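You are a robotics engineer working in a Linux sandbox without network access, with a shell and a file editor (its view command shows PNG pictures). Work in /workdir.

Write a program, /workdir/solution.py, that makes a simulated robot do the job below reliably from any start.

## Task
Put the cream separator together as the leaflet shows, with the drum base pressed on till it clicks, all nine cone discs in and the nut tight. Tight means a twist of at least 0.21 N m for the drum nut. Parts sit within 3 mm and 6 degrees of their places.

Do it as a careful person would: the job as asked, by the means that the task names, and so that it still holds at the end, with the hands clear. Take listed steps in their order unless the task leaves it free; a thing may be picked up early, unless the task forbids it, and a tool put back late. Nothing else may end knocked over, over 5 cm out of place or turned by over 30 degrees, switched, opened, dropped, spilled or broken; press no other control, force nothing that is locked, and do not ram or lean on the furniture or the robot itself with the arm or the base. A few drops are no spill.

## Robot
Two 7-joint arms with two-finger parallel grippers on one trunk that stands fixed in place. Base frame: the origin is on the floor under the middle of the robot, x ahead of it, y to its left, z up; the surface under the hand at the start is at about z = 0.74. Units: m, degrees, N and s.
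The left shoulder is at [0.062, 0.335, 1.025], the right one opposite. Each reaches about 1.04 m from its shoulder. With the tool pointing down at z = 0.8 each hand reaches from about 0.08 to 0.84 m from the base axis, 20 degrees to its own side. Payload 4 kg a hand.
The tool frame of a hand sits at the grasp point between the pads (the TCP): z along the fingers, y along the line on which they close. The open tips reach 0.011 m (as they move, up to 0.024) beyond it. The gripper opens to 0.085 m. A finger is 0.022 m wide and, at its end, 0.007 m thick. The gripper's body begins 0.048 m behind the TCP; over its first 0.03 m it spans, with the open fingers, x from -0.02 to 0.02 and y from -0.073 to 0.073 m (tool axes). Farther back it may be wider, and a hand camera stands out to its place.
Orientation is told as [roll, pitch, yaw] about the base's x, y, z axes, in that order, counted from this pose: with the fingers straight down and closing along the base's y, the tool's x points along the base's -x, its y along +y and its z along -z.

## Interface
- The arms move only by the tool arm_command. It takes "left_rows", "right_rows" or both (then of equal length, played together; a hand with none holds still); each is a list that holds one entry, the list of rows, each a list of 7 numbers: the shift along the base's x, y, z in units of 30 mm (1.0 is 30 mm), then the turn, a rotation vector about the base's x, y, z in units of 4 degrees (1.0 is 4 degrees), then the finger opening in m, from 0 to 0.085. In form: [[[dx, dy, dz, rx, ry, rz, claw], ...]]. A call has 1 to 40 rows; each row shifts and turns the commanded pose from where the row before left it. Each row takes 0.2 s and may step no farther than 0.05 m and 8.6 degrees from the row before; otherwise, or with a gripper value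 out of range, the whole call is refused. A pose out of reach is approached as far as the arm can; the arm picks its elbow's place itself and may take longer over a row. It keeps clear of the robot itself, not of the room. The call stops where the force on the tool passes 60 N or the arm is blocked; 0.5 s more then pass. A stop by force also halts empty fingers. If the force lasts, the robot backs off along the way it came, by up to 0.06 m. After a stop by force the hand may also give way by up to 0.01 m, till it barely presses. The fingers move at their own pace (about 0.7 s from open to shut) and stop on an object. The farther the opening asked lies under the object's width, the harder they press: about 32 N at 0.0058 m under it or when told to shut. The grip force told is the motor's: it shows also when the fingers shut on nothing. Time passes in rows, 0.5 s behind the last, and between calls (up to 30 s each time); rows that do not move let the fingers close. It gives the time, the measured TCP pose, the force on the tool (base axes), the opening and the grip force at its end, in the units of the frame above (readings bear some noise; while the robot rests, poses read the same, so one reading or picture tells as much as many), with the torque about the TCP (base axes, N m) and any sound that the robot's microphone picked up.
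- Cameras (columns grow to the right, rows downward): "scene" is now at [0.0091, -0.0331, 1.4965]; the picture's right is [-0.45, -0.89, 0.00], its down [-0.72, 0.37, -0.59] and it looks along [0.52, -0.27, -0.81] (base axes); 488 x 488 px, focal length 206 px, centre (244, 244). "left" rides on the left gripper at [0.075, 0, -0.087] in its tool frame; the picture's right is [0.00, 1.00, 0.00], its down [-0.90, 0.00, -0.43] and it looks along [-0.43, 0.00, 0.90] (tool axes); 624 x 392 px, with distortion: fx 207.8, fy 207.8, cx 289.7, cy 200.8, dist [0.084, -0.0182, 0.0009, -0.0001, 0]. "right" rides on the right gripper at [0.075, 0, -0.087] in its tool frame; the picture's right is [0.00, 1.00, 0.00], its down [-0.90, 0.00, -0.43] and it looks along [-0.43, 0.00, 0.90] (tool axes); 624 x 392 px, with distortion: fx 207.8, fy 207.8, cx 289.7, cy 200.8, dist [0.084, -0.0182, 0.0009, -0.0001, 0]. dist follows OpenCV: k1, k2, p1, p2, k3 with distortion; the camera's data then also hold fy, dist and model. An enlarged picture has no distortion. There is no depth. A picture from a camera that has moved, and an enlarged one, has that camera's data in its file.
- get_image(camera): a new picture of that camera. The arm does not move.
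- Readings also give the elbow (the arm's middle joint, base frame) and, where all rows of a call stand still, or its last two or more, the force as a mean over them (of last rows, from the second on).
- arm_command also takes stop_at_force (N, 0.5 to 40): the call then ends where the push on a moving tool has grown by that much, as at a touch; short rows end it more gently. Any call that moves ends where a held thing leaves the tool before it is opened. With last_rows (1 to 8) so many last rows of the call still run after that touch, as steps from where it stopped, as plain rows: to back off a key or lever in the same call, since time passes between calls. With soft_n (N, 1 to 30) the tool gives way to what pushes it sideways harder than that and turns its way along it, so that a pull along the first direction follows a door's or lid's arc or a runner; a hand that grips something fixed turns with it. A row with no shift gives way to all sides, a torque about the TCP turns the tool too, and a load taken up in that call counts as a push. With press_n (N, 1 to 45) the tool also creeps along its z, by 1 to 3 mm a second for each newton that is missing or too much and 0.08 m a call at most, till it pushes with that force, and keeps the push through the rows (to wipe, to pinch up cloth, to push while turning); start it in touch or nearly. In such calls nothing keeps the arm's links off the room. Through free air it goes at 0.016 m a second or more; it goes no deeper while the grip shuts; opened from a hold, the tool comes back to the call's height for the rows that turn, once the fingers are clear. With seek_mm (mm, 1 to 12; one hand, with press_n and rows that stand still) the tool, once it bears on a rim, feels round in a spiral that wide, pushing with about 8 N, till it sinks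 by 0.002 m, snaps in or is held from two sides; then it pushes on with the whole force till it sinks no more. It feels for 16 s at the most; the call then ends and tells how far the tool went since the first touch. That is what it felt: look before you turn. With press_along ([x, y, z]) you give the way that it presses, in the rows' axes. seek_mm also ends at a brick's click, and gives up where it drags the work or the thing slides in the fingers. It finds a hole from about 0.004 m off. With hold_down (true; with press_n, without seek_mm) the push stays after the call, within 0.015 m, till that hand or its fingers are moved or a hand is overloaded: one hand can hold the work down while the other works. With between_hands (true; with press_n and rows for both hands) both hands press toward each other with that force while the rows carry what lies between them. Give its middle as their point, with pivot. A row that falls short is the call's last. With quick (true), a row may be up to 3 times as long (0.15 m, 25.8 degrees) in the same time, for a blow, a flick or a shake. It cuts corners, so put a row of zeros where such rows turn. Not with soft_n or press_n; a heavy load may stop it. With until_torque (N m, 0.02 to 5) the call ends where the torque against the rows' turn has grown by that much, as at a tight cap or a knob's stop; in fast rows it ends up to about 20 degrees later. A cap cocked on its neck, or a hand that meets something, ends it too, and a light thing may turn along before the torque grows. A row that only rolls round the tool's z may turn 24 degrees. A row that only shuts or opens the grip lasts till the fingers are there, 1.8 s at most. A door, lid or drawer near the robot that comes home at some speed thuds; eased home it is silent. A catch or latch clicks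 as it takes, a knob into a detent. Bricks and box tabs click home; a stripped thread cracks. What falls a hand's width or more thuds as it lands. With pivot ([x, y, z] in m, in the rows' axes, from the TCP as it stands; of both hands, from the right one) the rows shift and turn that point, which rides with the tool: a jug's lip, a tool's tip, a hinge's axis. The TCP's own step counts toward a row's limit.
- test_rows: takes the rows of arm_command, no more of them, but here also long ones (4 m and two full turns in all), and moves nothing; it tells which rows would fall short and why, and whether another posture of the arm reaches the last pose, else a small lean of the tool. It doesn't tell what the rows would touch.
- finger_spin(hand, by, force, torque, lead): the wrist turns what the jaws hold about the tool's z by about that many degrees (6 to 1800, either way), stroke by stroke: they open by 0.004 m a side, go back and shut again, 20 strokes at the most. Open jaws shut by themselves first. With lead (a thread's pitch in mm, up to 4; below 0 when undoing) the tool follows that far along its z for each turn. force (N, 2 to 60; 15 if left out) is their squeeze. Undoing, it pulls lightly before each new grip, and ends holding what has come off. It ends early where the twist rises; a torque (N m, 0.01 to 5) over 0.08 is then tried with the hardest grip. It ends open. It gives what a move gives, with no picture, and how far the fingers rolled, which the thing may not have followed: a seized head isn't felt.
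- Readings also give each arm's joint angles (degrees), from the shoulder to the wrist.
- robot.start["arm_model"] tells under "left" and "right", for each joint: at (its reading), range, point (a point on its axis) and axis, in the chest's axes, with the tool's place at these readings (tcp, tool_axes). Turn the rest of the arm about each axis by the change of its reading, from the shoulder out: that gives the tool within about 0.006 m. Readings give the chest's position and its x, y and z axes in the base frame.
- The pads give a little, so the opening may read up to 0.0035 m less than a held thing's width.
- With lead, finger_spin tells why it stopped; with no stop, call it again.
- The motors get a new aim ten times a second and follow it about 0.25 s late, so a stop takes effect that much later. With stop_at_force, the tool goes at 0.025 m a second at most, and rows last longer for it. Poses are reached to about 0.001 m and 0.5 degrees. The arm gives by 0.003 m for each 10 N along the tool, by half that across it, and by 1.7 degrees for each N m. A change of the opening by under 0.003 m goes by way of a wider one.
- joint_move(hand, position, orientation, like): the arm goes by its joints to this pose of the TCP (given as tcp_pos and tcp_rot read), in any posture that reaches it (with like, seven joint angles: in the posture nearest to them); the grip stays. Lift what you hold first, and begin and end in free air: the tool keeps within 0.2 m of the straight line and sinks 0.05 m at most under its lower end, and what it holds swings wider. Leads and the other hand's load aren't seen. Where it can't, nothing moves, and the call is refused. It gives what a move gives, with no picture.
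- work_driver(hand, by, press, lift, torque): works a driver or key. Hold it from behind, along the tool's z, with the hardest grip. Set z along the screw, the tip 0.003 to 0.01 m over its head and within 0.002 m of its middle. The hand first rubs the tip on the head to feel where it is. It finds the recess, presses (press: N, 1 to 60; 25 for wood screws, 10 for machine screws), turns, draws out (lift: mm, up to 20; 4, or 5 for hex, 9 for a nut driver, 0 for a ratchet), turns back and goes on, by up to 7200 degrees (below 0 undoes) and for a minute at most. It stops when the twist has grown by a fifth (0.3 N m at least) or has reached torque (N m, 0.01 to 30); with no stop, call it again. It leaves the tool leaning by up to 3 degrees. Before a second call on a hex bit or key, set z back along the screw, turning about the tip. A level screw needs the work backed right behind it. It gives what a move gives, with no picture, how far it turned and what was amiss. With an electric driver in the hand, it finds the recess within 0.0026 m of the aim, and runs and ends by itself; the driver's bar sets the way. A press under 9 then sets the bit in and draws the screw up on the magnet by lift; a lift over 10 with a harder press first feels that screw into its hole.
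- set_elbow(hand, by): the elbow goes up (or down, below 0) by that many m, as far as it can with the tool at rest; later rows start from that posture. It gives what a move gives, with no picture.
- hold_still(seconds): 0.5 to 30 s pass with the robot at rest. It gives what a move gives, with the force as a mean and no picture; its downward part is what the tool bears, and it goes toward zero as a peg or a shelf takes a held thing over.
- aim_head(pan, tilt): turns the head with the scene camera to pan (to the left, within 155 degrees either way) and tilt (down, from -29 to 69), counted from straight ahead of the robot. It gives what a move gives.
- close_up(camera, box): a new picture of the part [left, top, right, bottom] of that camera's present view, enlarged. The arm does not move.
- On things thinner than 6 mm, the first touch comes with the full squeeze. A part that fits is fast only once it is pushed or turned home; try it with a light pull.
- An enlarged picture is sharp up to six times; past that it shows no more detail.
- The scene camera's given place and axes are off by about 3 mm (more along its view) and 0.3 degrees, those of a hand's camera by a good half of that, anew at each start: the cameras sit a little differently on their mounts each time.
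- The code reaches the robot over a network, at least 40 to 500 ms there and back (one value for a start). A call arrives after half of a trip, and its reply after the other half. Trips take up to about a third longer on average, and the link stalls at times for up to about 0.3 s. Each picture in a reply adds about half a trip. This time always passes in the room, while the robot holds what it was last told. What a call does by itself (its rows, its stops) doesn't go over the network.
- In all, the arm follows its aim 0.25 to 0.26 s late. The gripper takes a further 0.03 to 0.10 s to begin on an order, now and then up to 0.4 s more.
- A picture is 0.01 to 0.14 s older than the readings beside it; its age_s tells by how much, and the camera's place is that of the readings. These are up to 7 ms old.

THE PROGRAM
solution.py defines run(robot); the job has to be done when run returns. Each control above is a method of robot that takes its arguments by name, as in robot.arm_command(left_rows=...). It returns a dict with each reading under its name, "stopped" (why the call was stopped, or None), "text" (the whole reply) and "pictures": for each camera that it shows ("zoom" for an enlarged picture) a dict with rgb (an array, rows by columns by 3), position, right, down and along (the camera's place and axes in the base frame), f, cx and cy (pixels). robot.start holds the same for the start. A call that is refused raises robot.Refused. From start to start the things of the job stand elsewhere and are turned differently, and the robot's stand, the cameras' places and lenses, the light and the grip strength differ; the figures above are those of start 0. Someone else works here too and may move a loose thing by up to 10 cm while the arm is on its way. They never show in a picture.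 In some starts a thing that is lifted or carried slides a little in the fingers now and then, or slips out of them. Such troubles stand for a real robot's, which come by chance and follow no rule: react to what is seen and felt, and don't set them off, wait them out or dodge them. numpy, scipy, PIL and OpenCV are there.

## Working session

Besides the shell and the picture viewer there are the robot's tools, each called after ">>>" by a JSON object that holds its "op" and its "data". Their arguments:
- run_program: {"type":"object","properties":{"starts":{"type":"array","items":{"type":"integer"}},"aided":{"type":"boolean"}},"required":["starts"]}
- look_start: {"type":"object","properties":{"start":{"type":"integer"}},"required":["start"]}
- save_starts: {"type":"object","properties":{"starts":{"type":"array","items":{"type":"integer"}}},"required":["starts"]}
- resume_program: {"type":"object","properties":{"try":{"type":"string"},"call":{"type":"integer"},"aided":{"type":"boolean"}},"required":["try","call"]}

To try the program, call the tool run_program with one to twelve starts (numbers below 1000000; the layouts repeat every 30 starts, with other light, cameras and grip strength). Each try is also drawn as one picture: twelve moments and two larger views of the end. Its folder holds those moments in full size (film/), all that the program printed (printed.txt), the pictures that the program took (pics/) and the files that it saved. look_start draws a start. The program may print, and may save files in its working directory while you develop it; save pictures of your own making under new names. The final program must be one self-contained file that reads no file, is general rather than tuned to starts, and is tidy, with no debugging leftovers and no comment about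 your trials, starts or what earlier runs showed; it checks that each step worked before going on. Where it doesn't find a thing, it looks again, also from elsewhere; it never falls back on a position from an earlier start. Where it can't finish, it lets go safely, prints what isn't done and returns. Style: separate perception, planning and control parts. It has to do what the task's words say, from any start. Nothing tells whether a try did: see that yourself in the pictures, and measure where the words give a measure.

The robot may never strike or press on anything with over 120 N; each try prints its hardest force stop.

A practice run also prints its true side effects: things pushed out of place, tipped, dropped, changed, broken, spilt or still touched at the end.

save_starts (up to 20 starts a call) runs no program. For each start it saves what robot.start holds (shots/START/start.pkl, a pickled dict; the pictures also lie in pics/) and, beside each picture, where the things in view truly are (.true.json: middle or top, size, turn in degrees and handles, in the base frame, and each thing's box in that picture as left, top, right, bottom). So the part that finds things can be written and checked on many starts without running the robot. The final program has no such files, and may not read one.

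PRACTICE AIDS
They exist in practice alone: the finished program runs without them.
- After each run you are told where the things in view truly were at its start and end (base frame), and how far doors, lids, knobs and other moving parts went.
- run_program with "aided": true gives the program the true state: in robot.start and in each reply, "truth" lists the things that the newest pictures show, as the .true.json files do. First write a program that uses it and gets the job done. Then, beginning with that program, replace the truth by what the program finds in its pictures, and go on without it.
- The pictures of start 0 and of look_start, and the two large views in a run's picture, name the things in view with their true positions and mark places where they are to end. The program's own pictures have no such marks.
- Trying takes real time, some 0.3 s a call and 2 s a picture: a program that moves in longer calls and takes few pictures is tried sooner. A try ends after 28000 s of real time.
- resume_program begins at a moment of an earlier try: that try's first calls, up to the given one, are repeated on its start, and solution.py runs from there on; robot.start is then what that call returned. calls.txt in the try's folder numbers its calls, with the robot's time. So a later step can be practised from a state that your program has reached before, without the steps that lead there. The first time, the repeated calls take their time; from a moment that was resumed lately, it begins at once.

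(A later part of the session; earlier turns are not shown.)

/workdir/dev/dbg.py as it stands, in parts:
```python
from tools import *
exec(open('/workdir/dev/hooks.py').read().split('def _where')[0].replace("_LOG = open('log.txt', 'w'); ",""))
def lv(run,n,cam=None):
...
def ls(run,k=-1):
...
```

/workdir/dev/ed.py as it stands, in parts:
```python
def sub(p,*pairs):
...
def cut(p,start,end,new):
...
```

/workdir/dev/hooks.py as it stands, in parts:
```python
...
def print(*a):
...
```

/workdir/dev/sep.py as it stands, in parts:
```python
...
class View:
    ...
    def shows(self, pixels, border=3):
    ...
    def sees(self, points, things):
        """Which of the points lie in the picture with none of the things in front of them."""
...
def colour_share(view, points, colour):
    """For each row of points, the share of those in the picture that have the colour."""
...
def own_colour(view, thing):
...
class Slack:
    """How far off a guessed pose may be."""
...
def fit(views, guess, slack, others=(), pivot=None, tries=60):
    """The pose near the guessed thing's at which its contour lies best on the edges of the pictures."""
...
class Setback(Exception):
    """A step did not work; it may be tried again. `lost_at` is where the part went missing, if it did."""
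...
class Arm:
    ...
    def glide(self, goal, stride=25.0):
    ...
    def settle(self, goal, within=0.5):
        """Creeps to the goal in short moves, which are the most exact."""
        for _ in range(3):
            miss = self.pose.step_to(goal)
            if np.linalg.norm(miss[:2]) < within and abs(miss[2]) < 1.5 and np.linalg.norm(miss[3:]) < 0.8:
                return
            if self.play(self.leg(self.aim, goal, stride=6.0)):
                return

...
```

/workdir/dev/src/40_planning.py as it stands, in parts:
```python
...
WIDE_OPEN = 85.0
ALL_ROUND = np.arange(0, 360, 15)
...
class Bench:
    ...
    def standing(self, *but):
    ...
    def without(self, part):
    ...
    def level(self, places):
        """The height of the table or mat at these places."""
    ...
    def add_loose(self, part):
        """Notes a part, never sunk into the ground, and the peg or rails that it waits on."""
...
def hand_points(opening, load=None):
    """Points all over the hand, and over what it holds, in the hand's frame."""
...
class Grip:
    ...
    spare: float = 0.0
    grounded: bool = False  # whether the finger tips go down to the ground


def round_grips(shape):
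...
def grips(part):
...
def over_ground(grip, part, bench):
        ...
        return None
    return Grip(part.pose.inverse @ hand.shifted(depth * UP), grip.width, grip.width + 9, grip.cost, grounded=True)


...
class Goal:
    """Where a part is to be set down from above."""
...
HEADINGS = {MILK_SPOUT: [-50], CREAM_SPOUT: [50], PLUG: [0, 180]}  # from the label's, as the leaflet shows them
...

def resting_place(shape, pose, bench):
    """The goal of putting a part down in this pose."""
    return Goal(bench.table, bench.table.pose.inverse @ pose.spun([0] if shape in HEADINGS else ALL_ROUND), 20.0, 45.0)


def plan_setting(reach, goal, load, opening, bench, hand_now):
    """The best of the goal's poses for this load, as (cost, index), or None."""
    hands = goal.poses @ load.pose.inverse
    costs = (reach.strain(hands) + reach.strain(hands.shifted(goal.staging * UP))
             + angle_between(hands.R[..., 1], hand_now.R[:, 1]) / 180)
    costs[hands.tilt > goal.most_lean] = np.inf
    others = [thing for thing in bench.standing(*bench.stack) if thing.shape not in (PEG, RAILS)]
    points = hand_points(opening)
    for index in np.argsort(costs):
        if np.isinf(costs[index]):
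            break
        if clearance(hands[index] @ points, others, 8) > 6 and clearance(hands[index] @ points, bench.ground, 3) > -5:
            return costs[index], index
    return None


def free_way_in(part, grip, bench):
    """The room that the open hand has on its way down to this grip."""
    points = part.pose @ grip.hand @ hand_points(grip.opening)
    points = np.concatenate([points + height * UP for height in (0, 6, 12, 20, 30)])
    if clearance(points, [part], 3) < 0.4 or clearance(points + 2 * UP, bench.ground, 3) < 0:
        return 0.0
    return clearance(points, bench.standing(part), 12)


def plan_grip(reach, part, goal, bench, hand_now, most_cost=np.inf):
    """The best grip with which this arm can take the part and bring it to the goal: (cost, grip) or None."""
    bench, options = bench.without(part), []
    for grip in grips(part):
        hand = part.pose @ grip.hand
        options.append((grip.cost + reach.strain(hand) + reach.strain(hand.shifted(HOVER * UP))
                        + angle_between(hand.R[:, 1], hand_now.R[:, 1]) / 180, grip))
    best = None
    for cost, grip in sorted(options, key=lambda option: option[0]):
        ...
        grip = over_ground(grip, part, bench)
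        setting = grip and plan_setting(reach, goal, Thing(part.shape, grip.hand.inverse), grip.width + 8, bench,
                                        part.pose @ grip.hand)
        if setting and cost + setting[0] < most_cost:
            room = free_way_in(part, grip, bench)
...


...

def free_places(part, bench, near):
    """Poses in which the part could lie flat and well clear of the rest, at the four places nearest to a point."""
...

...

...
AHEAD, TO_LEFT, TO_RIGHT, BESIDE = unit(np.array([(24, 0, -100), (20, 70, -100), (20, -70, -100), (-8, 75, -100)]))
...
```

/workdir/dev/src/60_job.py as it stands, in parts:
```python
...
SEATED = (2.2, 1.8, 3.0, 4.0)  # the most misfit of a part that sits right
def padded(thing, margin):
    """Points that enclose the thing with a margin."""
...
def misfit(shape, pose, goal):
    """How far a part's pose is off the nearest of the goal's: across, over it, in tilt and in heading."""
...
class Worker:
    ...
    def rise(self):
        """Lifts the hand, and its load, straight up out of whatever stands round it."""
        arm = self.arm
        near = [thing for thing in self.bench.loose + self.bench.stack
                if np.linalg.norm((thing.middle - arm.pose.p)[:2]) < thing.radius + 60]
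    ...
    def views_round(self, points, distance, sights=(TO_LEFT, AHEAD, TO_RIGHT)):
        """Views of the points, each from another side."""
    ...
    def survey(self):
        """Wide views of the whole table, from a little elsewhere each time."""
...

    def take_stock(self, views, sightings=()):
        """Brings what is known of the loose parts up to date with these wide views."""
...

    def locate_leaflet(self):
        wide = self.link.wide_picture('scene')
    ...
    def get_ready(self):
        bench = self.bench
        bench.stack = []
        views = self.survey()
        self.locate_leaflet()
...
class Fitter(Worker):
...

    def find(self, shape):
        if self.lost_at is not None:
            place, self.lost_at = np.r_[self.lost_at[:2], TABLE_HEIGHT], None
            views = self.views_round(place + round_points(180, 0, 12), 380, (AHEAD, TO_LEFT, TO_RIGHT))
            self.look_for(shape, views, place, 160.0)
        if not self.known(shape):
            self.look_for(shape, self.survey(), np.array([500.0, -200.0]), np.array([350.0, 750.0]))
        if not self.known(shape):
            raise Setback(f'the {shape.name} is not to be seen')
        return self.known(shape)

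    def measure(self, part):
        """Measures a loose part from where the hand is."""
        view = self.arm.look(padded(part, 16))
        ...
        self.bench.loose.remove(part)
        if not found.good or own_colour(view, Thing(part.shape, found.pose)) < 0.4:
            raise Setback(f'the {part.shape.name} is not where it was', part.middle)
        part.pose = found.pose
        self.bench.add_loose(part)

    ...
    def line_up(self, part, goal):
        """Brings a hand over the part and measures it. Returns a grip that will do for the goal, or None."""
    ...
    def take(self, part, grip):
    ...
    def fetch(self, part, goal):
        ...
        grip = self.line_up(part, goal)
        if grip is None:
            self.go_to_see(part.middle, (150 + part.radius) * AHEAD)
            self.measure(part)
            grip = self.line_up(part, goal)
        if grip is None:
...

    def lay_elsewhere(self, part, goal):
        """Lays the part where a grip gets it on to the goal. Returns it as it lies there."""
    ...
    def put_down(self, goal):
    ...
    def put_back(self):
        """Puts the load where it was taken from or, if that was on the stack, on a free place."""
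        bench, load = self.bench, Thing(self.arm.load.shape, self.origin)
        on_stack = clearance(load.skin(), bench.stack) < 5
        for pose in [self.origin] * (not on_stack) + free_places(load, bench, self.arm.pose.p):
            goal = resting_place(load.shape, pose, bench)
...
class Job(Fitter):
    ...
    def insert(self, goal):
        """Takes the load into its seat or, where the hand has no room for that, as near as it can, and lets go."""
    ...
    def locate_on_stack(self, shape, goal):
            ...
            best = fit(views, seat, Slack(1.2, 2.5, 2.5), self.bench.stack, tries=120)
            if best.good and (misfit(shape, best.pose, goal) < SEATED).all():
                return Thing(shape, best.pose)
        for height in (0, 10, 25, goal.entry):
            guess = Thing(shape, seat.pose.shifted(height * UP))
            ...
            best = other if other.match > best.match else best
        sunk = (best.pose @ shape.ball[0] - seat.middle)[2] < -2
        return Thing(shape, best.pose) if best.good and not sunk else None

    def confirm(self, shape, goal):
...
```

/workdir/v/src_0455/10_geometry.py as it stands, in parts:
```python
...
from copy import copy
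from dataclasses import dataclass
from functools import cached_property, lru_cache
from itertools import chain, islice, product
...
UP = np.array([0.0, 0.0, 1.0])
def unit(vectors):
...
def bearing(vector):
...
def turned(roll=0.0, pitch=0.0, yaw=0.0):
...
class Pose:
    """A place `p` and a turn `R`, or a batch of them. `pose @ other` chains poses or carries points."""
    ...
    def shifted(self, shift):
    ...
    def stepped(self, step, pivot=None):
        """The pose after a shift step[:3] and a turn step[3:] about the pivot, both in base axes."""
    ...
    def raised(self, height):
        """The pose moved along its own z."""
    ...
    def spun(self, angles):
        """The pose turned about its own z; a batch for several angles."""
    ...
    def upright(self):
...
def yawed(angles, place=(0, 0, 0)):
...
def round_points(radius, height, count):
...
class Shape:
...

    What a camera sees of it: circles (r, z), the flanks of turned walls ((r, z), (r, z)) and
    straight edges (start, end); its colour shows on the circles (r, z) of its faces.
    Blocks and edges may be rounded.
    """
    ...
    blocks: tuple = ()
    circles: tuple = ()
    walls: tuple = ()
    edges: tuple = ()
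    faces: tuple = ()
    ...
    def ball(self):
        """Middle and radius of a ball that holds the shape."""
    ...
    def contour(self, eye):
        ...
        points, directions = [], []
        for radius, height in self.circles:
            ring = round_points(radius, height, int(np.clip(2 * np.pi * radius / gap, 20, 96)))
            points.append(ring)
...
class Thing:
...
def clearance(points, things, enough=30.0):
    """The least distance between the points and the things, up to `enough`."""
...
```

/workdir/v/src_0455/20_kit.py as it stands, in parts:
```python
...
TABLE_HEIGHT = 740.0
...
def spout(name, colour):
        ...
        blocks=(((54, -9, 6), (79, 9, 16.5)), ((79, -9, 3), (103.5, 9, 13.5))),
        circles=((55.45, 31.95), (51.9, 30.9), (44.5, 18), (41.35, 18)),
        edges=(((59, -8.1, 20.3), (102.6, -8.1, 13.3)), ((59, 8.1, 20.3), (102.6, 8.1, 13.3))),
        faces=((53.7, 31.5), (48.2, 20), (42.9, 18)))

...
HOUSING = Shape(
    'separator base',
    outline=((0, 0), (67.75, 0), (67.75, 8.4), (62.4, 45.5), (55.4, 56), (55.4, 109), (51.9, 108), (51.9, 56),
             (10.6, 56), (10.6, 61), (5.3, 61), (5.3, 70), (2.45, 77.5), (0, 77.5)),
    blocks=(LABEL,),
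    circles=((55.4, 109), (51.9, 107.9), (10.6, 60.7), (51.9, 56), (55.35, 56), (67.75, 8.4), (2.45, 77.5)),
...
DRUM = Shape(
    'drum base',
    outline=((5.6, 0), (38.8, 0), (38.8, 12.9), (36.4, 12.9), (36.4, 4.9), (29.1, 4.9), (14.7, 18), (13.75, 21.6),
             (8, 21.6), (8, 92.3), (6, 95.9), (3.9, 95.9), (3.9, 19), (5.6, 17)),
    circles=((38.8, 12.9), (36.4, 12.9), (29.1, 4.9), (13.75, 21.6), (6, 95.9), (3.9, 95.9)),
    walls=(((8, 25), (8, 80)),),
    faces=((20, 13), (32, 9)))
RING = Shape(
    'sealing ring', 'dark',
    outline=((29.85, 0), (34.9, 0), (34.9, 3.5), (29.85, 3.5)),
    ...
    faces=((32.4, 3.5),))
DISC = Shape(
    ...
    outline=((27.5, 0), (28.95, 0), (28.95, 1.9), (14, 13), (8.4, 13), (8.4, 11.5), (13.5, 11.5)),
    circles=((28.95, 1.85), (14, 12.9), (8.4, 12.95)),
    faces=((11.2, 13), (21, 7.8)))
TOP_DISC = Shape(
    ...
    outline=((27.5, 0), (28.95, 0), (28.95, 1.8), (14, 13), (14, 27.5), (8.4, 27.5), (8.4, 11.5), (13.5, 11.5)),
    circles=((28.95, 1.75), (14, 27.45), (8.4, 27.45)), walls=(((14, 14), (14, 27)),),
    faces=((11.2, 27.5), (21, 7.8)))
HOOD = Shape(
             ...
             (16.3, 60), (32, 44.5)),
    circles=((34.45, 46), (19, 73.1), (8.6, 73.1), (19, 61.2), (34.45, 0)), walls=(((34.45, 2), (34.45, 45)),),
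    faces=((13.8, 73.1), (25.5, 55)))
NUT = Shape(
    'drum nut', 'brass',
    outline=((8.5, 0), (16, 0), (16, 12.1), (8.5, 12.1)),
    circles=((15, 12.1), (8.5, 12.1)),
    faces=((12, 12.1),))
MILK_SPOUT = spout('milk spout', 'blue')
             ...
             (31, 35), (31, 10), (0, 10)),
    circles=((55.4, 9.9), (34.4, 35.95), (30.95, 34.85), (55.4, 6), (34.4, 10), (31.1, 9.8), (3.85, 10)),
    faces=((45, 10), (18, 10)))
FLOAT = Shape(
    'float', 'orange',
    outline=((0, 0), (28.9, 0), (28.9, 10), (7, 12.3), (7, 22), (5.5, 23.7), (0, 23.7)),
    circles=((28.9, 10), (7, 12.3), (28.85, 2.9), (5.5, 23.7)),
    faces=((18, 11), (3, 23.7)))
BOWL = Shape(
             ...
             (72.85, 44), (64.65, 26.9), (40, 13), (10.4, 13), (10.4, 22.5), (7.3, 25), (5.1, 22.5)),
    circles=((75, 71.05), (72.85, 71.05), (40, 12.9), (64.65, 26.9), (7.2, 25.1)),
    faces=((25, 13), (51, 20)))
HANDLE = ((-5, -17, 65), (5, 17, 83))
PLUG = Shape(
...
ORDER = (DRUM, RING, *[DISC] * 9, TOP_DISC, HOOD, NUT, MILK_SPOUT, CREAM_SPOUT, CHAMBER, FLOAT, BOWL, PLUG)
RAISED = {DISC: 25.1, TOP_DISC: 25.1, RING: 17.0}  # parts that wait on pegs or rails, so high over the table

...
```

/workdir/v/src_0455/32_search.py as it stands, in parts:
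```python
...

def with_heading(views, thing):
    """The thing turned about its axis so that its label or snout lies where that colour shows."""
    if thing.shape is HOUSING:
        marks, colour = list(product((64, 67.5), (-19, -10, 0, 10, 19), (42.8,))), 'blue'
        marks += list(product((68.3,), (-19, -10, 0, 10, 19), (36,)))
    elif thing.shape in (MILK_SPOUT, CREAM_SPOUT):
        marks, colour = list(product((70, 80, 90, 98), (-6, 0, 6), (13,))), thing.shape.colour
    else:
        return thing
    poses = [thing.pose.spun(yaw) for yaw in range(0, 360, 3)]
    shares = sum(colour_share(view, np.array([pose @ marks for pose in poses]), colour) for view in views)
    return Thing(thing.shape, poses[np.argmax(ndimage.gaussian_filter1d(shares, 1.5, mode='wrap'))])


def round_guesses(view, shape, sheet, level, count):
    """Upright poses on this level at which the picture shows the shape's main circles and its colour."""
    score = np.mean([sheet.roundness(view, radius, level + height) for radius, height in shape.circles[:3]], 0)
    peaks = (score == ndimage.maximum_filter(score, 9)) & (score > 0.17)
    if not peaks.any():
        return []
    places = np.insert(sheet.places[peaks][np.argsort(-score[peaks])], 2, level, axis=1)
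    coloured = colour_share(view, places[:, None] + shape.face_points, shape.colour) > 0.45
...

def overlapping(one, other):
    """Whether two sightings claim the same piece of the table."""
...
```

```bash
cd /workdir/dev; cat > /tmp/e.py <<'EOF'
import sys; sys.path.insert(0,'/workdir/dev')
from ed import *
# ---- geometry
sub('src/10_geometry.py',
('''    What a camera sees of it: circles (r, z), the flanks of turned walls ((r, z), (r, z)) and
    straight edges (start, end); its colour shows on the circles (r, z) of its faces.
''','''    What a camera sees of it: circles (r, z), others from below, the flanks of turned walls ((r, z), (r, z))
    and straight edges (start, end); its colour shows on the circles (r, z) of its faces.
'''),
('''    circles: tuple = ()
''','''    circles: tuple = ()
    below: tuple = ()
'''),
('''        for radius, height in self.circles:
            ring''','''        elevation = unit(eye - self.ball[0])[2] if self.below else 1.0
        for radius, height in dict.fromkeys(self.circles * int(elevation > -0.25) + self.below * int(elevation < 0.25)):
            ring'''))
sub('src/20_kit.py',
("(44.5, 18), (41.35, 18)),\n","(44.5, 18), (41.35, 18)),\n        below=((55.45, 5.6), (50.3, 0), (41.4, 0)),\n"),
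("(6, 95.9), (3.9, 95.9)),\n","(6, 95.9), (3.9, 95.9)),\n    below=((38.8, 0), (5.6, 0), (38.8, 12.9)),\n"),
("(14, 12.9), (8.4, 12.95)),\n","(14, 12.9), (8.4, 12.95)), below=((28.95, 0), (13.5, 11.5), (8.4, 11.5)),\n"),
("(8.4, 27.45)), walls=(((14, 14), (14, 27)),),\n","(8.4, 27.45)), below=((28.95, 0), (13.5, 11.5), (8.4, 11.5)),\n    walls=(((14, 14), (14, 27)),),\n"),
("(34.45, 0)), walls=(((34.45, 2), (34.45, 45)),),\n","(34.45, 0)),\n    below=((34.45, 0), (32, 0), (34.45, 46)), walls=(((34.45, 2), (34.45, 45)),),\n"),
("    circles=((15, 12.1), (8.5, 12.1)),\n","    circles=((15, 12.1), (8.5, 12.1)), below=((15, 0), (8.5, 0)),\n"),
("(31.1, 9.8), (3.85, 10)),\n","(31.1, 9.8), (3.85, 10)),\n    below=((55.4, 6), (50.5, 0), (48, 0)),\n"),
("(28.85, 2.9), (5.5, 23.7)),\n","(28.85, 2.9), (5.5, 23.7)), below=((28.9, 0), (28.9, 10)),\n"),
("(64.65, 26.9), (7.2, 25.1)),\n","(64.65, 26.9), (7.2, 25.1)),\n    below=((75, 71.05), (39.3, 0), (35.2, 0), (66.4, 25.5), (5.1, 10)),\n"),
('''RAISED = {''','''REVERSIBLE = {RING: 3.5, NUT: 12.1}  # parts that are the same either way up, and their heights
SNOUT = tuple(product((70, 80, 90, 98), (-6, 0, 6), (13,)))
# Points that show by their colour which way a part faces.
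MARKS = {HOUSING: ('blue', [(x, y, z) for x, z in ((64, 42.8), (67.5, 42.8), (68.3, 36)) for y in range(-19, 20, 9)]),
         MILK_SPOUT: ('blue', SNOUT), CREAM_SPOUT: ('yellow', SNOUT)}
RAISED = {'''))
# ---- search
cut('src/32_search.py','def with_heading(','def round_guesses','''def with_heading(views, thing):
    """The thing turned about its axis so that its label or snout lies where that colour shows."""
    if thing.shape not in MARKS:
        return thing
    colour, marks = MARKS[thing.shape]
    poses = [thing.pose.spun(yaw) for yaw in range(0, 360, 3)]
    shares = sum(colour_share(view, np.array([pose @ marks for pose in poses]), colour) for view in views)
    return Thing(thing.shape, poses[np.argmax(ndimage.gaussian_filter1d(shares, 1.5, mode='wrap'))])


def faces_so(views, thing, if_hidden):
    """Whether the views show the thing's snout, if it has one, where its pose puts it."""
    if thing.shape not in MARKS:
        return True
    colour, marks = MARKS[thing.shape]
    shown = [(thing.pose @ marks)[view.sees(thing.pose @ marks, [])] for view in views]
    shares = [colour_share(view, points[None], colour)[0] for view, points in zip(views, shown) if len(points) > 5]
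    return max(shares) > 0.3 if shares else if_hidden


''')
sub('src/32_search.py',
('''def overlapping(''','''def make_out(views, thing, places, others):
    """A part that may have fallen, as several views together show it; None if they do not bear it out."""
    shape = thing.shape
    guesses = [thing] + [other for view in views if shape is not PLUG
                         for _, other in search_tumbled(view, shape, places, others)]
    sightings = []
    for guess in guesses:
        rough = fit(views, guess, Slack(4, 8, 6, 8), others, tries=100)
        fine = fit(views, with_heading(views, Thing(shape, rough.pose)), Slack(1.5, 2, 3), others, tries=30)
        sightings.append((max(rating(view, shape, fine) for view in views), fine.pose))
    best, pose = max(sightings, key=lambda sighting: sighting[0] + 0.03 * (sighting[1].tilt < 10))
    if shape in REVERSIBLE and pose.tilt > 90:
        pose = pose @ Pose(REVERSIBLE[shape] * UP, turned(roll=180))
    return Thing(shape, pose) if best > 0.55 else None


def still_there(views, thing, others):
    """False if a view shows the thing's place well, and none shows it there."""
    fits = [fit([view], thing, Slack(2.5, 4, 3), others, tries=20) for view in views]
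    return max((found.match for found in fits if found.seen > 0.5), default=1.0) > 0.55


def overlapping('''))
# ---- planning
sub('src/40_planning.py',
('''    grounded: bool = False  # whether the finger tips go down to the ground
''','''    grounded: bool = False  # whether the finger tips go down to the ground
    goal: 'Goal' = None  # where it can set the part down, if it serves for nothing else
'''),
('''    return Grip(part.pose.inverse @ hand.shifted(depth * UP), grip.width, grip.width + 9, grip.cost, grounded=True)
''','''    return replace(grip, hand=part.pose.inverse @ hand.shifted(depth * UP), opening=grip.width + 9, grounded=True)
'''),
('''def resting_place(shape, pose, bench):
    """The goal of putting a part down in this pose."""
    return Goal(bench.table, bench.table.pose.inverse @ pose.spun([0] if shape in HEADINGS else ALL_ROUND), 20.0, 45.0)
''','''def resting_place(shape, pose, bench):
    """The goal of putting a part down in this pose."""
    return Goal(bench.table, bench.table.pose.inverse @ pose.spun([0] if shape in HEADINGS else ALL_ROUND), 20.0, 45.0)


# Belts (height, width, distance from the axis) across which a part can be taken however it lies.
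BELTS = {DRUM: ((55, 16, 0),), RING: ((1.75, 70, 0),), DISC: ((1, 58, 0),), TOP_DISC: ((1, 58, 0), (21, 28, 0)),
         HOOD: ((67, 38, 0), (32, 68.9, 0)), NUT: ((6, 32.2, 0),), CHAMBER: ((23, 68.8, 0), (3, 2.9, 49.2)),
         FLOAT: ((6, 57.8, 0), (18, 14, 0)), BOWL: ((57, 2.6, 73.9), (5, 78.6, 0)),
         MILK_SPOUT: ((25, 4, 53.7), (12, 14.5, 48)), CREAM_SPOUT: ((25, 4, 53.7), (12, 14.5, 48))}


def most_upright(shape, hand, opening):
    """The most upright pose, on the ground at the origin, that a part can be given by this hand on it."""
    skin, points = shape.skin(), hand @ hand_points(opening)
    for tilt in sorted(range(-120, 121, 5), key=abs):
        pose = Pose().stepped(np.r_[0, 0, 0, tilt * hand.R[:, 1]])
        pose = pose.shifted(-pose.R @ shape.ball[0] * (1, 1, 0) - (pose @ skin)[:, 2].min() * UP)
        if (pose @ points)[:, 2].min() > 2 and (pose @ hand).tilt < 72:
            return pose
    return None


def righting_grips(part, bench):
    """Grips that set a fallen part on a free place, upright or so little tilted that it tips upright."""
    spots = np.repeat(free_spots(part, bench, part.middle, part.radius + 25), len(ALL_ROUND), axis=0)
    places = bench.table.pose.inverse @ yawed(np.resize(ALL_ROUND, len(spots)), spots.reshape(-1, 3))
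    for (height, width, off_axis), lean, depth in product(BELTS[part.shape], range(-180, 180, 8), (4, 9)):
        for side, yaw in product({off_axis, -off_axis}, ALL_ROUND + bearing(part.pose.R[2])):
            hand = Pose().spun(yaw) @ Pose((0, side, height), turned(pitch=lean)).raised(tip_reach(width) - depth)
            there, opening = part.pose @ hand, min(width + 12, WIDE_OPEN)
            if there.tilt < 72 and abs(there.R[2, 1]) < 0.4:
                pose = most_upright(part.shape, hand, opening)
                if pose and pose.tilt < part.pose.tilt - 5:
                    cost = pose.tilt / 15 + (there.tilt + (pose @ hand).tilt) / 90 + abs(there.R[2, 1]) + 2 / depth
                    yield Grip(hand, width, opening, cost, 2.0, goal=Goal(bench.table, places @ pose, 15.0, 45.0))
'''),
('''    """The best grip with which this arm can take the part and bring it to the goal: (cost, grip) or None."""
    bench, options = bench.without(part), []
    for grip in grips(part):
''','''    """The best grip with which this arm can take the part and bring it to the goal: (cost, grip) or None.

    With no goal, the part is to be set upright.
    """
    bench, options = bench.without(part), []
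    for grip in grips(part) if goal else righting_grips(part, bench):
'''),
('''        setting = grip and plan_setting(reach, goal, Thing(part.shape, grip.hand.inverse), grip.width + 8, bench,
                                        part.pose @ grip.hand)
''','''        setting = grip and plan_setting(reach, goal or grip.goal, Thing(part.shape, grip.hand.inverse), grip.width + 8,
                                        bench, part.pose @ grip.hand)
'''))
cut('src/40_planning.py','def free_places(','HOVER = ','''def free_spots(part, bench, near, width):
    """The four spots nearest to a point that have level ground so wide round them, well clear of the rest."""
    outline = cv2.convexHull(np.concatenate([mat.skin(100.0) for mat in bench.mats])[:, :2].astype(np.float32))

    def free(spot):
        cover = spot + np.concatenate([round_points(radius, 10, 24) for radius in (width, width / 2, 0)])
        return (cv2.pointPolygonTest(outline, tuple(spot[:2]), True) > width and (bench.level(cover) == spot[2]).all()
                and clearance(cover, bench.standing(part), 40) > 20)

    spots = sorted(bench.spots(near, 480.0, 30.0), key=lambda spot: np.linalg.norm(spot - near))
    return list(islice(filter(free, spots), 0, 8, 2))


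def free_places(part, bench, near):
    """Poses near a point in which the part could lie flat."""
    lying = Pose((-41, 0, 8.8), turned(pitch=92.7)) if part.shape is PLUG else Pose()
    if part.shape is PLUG and part.pose.R[2, 0] > 0:
        lying = lying.spun(180)
    width = np.hypot(*(lying @ part.shape.skin())[:, :2].T).max() + 6
    return [yawed(heading, spot) @ lying for spot in free_spots(part, bench, near, width)
            for heading in (ALL_ROUND[::2] if part.shape in HEADINGS else [0])]


''')
sub('src/10_geometry.py',("from dataclasses import dataclass\n","from dataclasses import dataclass, replace\n"))
# ---- job
cut('src/60_job.py','    def take_stock(','    def locate_leaflet','''    def take_stock(self, views, sightings=(), doubted=()):
        """Brings what is known of the loose parts up to date with these wide views."""
        bench = self.bench
        wanted = [*bench.to_mount] + [HOUSING, SOCKET] * (not bench.stack)
        bench.loose = [thing for thing in bench.loose if still_there(views, thing, bench.stack)]
        for thing in bench.loose:
            wanted.remove(thing.shape)
        sightings = [*sightings]
        for view, shape in product(views, dict.fromkeys(wanted)):
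            sightings += search(view, shape, TABLE_HEIGHT + RAISED.get(shape, 4.0), 12 if shape is DISC else 5)
        for thing in pick_out(sightings, wanted, [*bench.stack[:1], *bench.loose, *doubted]):
            if thing.shape in ORDER:
                bench.add_loose(thing)
            else:
                (bench.stack if thing.shape is HOUSING else bench.fixtures).append(thing)

    def look_for(self, shape, views, centre, radius):
        """Searches view after view for a part that may lie in any way round the centre. Returns it, or None."""
        bench, doubted = self.bench, []
        for view in views:
            known, spots = list(bench.loose), bench.spots(centre, radius, 3.0)
            for thing in known + bench.stack[:1] + doubted:
                spots = spots[np.linalg.norm((spots - thing.middle)[:, :2], axis=1) > 0.5 * thing.radius]
            self.take_stock([view], search_tumbled(view, shape, spots, bench.stack) if shape in BELTS else (), doubted)
            for sighted in [thing for thing in bench.loose if thing.shape is shape and thing not in known]:
                close = list(self.views_round(padded(sighted, 30), 160 + 1.5 * sighted.radius, (TO_LEFT, TO_RIGHT)))
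                bench.loose.remove(sighted)
                part = make_out(close, sighted, bench.spots(sighted.middle, 20.0, 2.0), bench.stack + bench.loose)
                if part:
                    bench.add_loose(part)
                    return part
                doubted.append(sighted)
        return None

''')
cut('src/60_job.py','    def find(self','    def measure(self','''    def find(self, shape):
        part = None
        if self.lost_at is not None:
            place, self.lost_at = np.r_[self.lost_at[:2], TABLE_HEIGHT], None
            views = self.views_round(place + round_points(180, 0, 12), 380, (AHEAD, TO_LEFT, TO_RIGHT))
            part = self.look_for(shape, views, place, 170.0)
        part = (part or self.known(shape)
                or self.look_for(shape, self.survey(), np.array([500.0, -200.0]), np.array([350.0, 750.0])))
        if part is None:
            raise Setback(f'the {shape.name} is not to be seen')
        return part

''')
sub('src/60_job.py',
("        bench.stack = []\n","        bench.stack, bench.loose = [], []\n"),
('''        if not found.good or own_colour(view, Thing(part.shape, found.pose)) < 0.4:
            raise Setback(f'the {part.shape.name} is not where it was', part.middle)
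        part.pose = found.pose
''','''        place, part.pose = part.middle, found.pose
        if not (found.good and own_colour(view, part) > 0.4 and faces_so([view], part, if_hidden=True)):
            raise Setback(f'the {part.shape.name} is not where it was', place)
'''),
('''        if grip is None:
            part = self.lay_elsewhere(part, goal)
            grip = self.line_up(part, goal)
''','''        for _ in range(3):
            if grip is None:
                fallen = part.shape in BELTS and part.pose.tilt > 15
                part = self.set_upright(part) if fallen else self.lay_elsewhere(part, goal)
                grip = self.line_up(part, goal)
'''),
('''    def lay_elsewhere(''','''    def set_upright(self, part):
        """Turns a fallen part over. Returns it as it then lies."""
        grip = self.line_up(part, None)
        if grip is None:
            raise Setback(f'there is no way to turn the {part.shape.name} over')
        self.take(part, grip)
        self.put_down(grip.goal)
        self.lost_at = self.bench.loose.pop().middle
        return self.find(part.shape)

    def lay_elsewhere('''),
('''        """Lifts the hand, and its load, straight up out of whatever stands round it."""
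        arm = self.arm
''','''        """Lifts the hand, and its load, out of whatever stands round it."""
        arm = self.arm
        if not arm.load and arm.pose.tilt > 42:
            arm.glide(arm.aim.raised(45), stride=12.0)
'''),
('''            if best.good and (misfit(shape, best.pose, goal) < SEATED).all():
                return Thing(shape, best.pose)
''','''            part = Thing(shape, best.pose)
            if best.good and (misfit(shape, part.pose, goal) < SEATED).all() and faces_so(views, part, if_hidden=False):
                return part
'''),
('''        sunk = (best.pose @ shape.ball[0] - seat.middle)[2] < -2
        return Thing(shape, best.pose) if best.good and not sunk else None
''','''        best = fit(views, with_heading(views, Thing(shape, best.pose)), Slack(1, 1, 1), self.bench.stack)
        sunk = (best.pose @ shape.ball[0] - seat.middle)[2] < -2
        return Thing(shape, best.pose) if best.good and not sunk else None
'''),
("on_stack = clearance(load.skin(), bench.stack) < 5\n        for pose in [self.origin] * (not on_stack)","amiss = clearance(load.skin(), bench.stack) < 5 or (load.shape is not PLUG and self.origin.tilt > 10)\n        for pose in [self.origin] * (not amiss)"),
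("or, if that was on the stack, on a free place","or, if it lay amiss there, on a free place"))
EOF
python3 /tmp/e.py; python3 build.py; cat > t6.py <<'EOF'
from dbg import *
import time
np.set_printoptions(precision=1,suppress=True,linewidth=200)
rng=np.random.default_rng(1)
for k,shape,tilts in ((2,DISC,(180,180,180)),(7,DISC,(180,180)),(0,DRUM,(112,112)),(11,TOP_DISC,(180,120)),(12,HOOD,(90,90,180)),(13,NUT,(90,)),(14,MILK_SPOUT,(180,)),(16,CHAMBER,(180,)),(17,FLOAT,(150,)),(18,BOWL,(180,60))):
  for tilt in tilts:
    st=ls('019_start7',k if k<9 else k+1); b=st['bench']
    part=min([p for p in b.loose if p.shape is shape],key=lambda p:np.linalg.norm(p.pose.p-b.stack[0].pose.p))
    b.loose.remove(part)
    sp=free_spots(part,b,b.stack[0].middle+np.r_[rng.uniform(-150,150,2),0],part.radius*0.8)[0]
    pose=Pose(R=turned(pitch=tilt,yaw=rng.uniform(0,360))); pose=pose.shifted(sp-(pose@shape.skin())[:,2].min()*UP); part=Thing(shape,pose); b.loose.append(part)
    for s,a in st['arms'].items():
        t=time.time(); r=plan_grip(a['reach'],part,None,b,a['aim']); dt=time.time()-t
        if r:
            g=r[1]; h=part.pose@g.hand; i=plan_setting(a['reach'],g.goal,Thing(shape,g.hand.inverse),g.width+8,b.without(part),h)[1]; p=g.goal.poses[i]
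            print(shape.name,tilt,sp,s,'%.1fs'%dt,round(r[0],2),'w',g.width,'pick lean',round(h.tilt),'end tilt',round(p.tilt),'lean',round((p@g.hand).tilt),p.p)
        else: print(shape.name,tilt,sp,s,'%.1fs'%dt,None)
EOF
python3 t6.py
```

```text
cone disc 180 [506.3 -88.2 748. ] right 9.1s 8.41 w 58 pick lean 40 end tilt 90 lean 50 [ 478.  -514.4  776.9]
cone disc 180 [506.3 -88.2 748. ] left 4.6s None
cone disc 180 [ 487.3 -369.8  748. ] right 13.7s 10.68 w 58 pick lean 16 end tilt 115 lean 49 [ 488.9 -525.4  775. ]
cone disc 180 [ 487.3 -369.8  748. ] left 2.3s None
cone disc 180 [ 541.  -100.5  748. ] right 8.3s 8.24 w 58 pick lean 40 end tilt 90 lean 50 [ 482.7 -526.8  776.9]
cone disc 180 [ 541.  -100.5  748. ] left 4.2s None
cone disc 180 [ 360.9 -177.4  740. ] right 5.3s 9.21 w 58 pick lean 56 end tilt 70 lean 54 [ 539.4 -573.3  775.1]
cone disc 180 [ 360.9 -177.4  740. ] left 3.4s None
cone disc 180 [ 451.6 -106.9  748. ] right 5.7s 8.34 w 58 pick lean 32 end tilt 95 lean 53 [396.2 -81.5 777. ]
cone disc 180 [ 451.6 -106.9  748. ] left 2.4s 7.19 w 58 pick lean 64 end tilt 65 lean 51 [396.7 -74.  774.2]
drum base 112 [ 488.6 -513.3  748. ] right 0.5s None
drum base 112 [ 488.6 -513.3  748. ] left 0.5s None
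drum base 112 [383.6 -84.8 748. ] right 0.6s None
drum base 112 [383.6 -84.8 748. ] left 0.6s None
top disc 180 [ 376.9 -227.9  740. ] right 9.3s 9.52 w 58 pick lean 48 end tilt 80 lean 52 [ 553.3 -600.9  776.4]
top disc 180 [ 376.9 -227.9  740. ] left 5.0s None
top disc 120 [551.2 -96.  748. ] right 1.9s 5.81 w 58 pick lean 24 end tilt 50 lean 50 [ 509.7 -559.6  770.2]
top disc 120 [551.2 -96.  748. ] left 1.7s None
drum hood 90 [ 375.8 -265.4  740. ] right 0.9s None
drum hood 90 [ 375.8 -265.4  740. ] left 0.9s None
drum hood 90 [ 477.6 -488.9  748. ] right 0.9s None
drum hood 90 [ 477.6 -488.9  748. ] left 0.7s None
drum hood 180 [ 375.8 -189.7  740. ] right 4.4s None
drum hood 180 [ 375.8 -189.7  740. ] left 4.4s NoneTraceback (most recent call last):
  File "/workdir/dev/t6.py", line 8, in <module>
    part=min([p for p in b.loose if p.shape is shape],key=lambda p:np.linalg.norm(p.pose.p-b.stack[0].pose.p))
ValueError: min() iterable argument is empty
```

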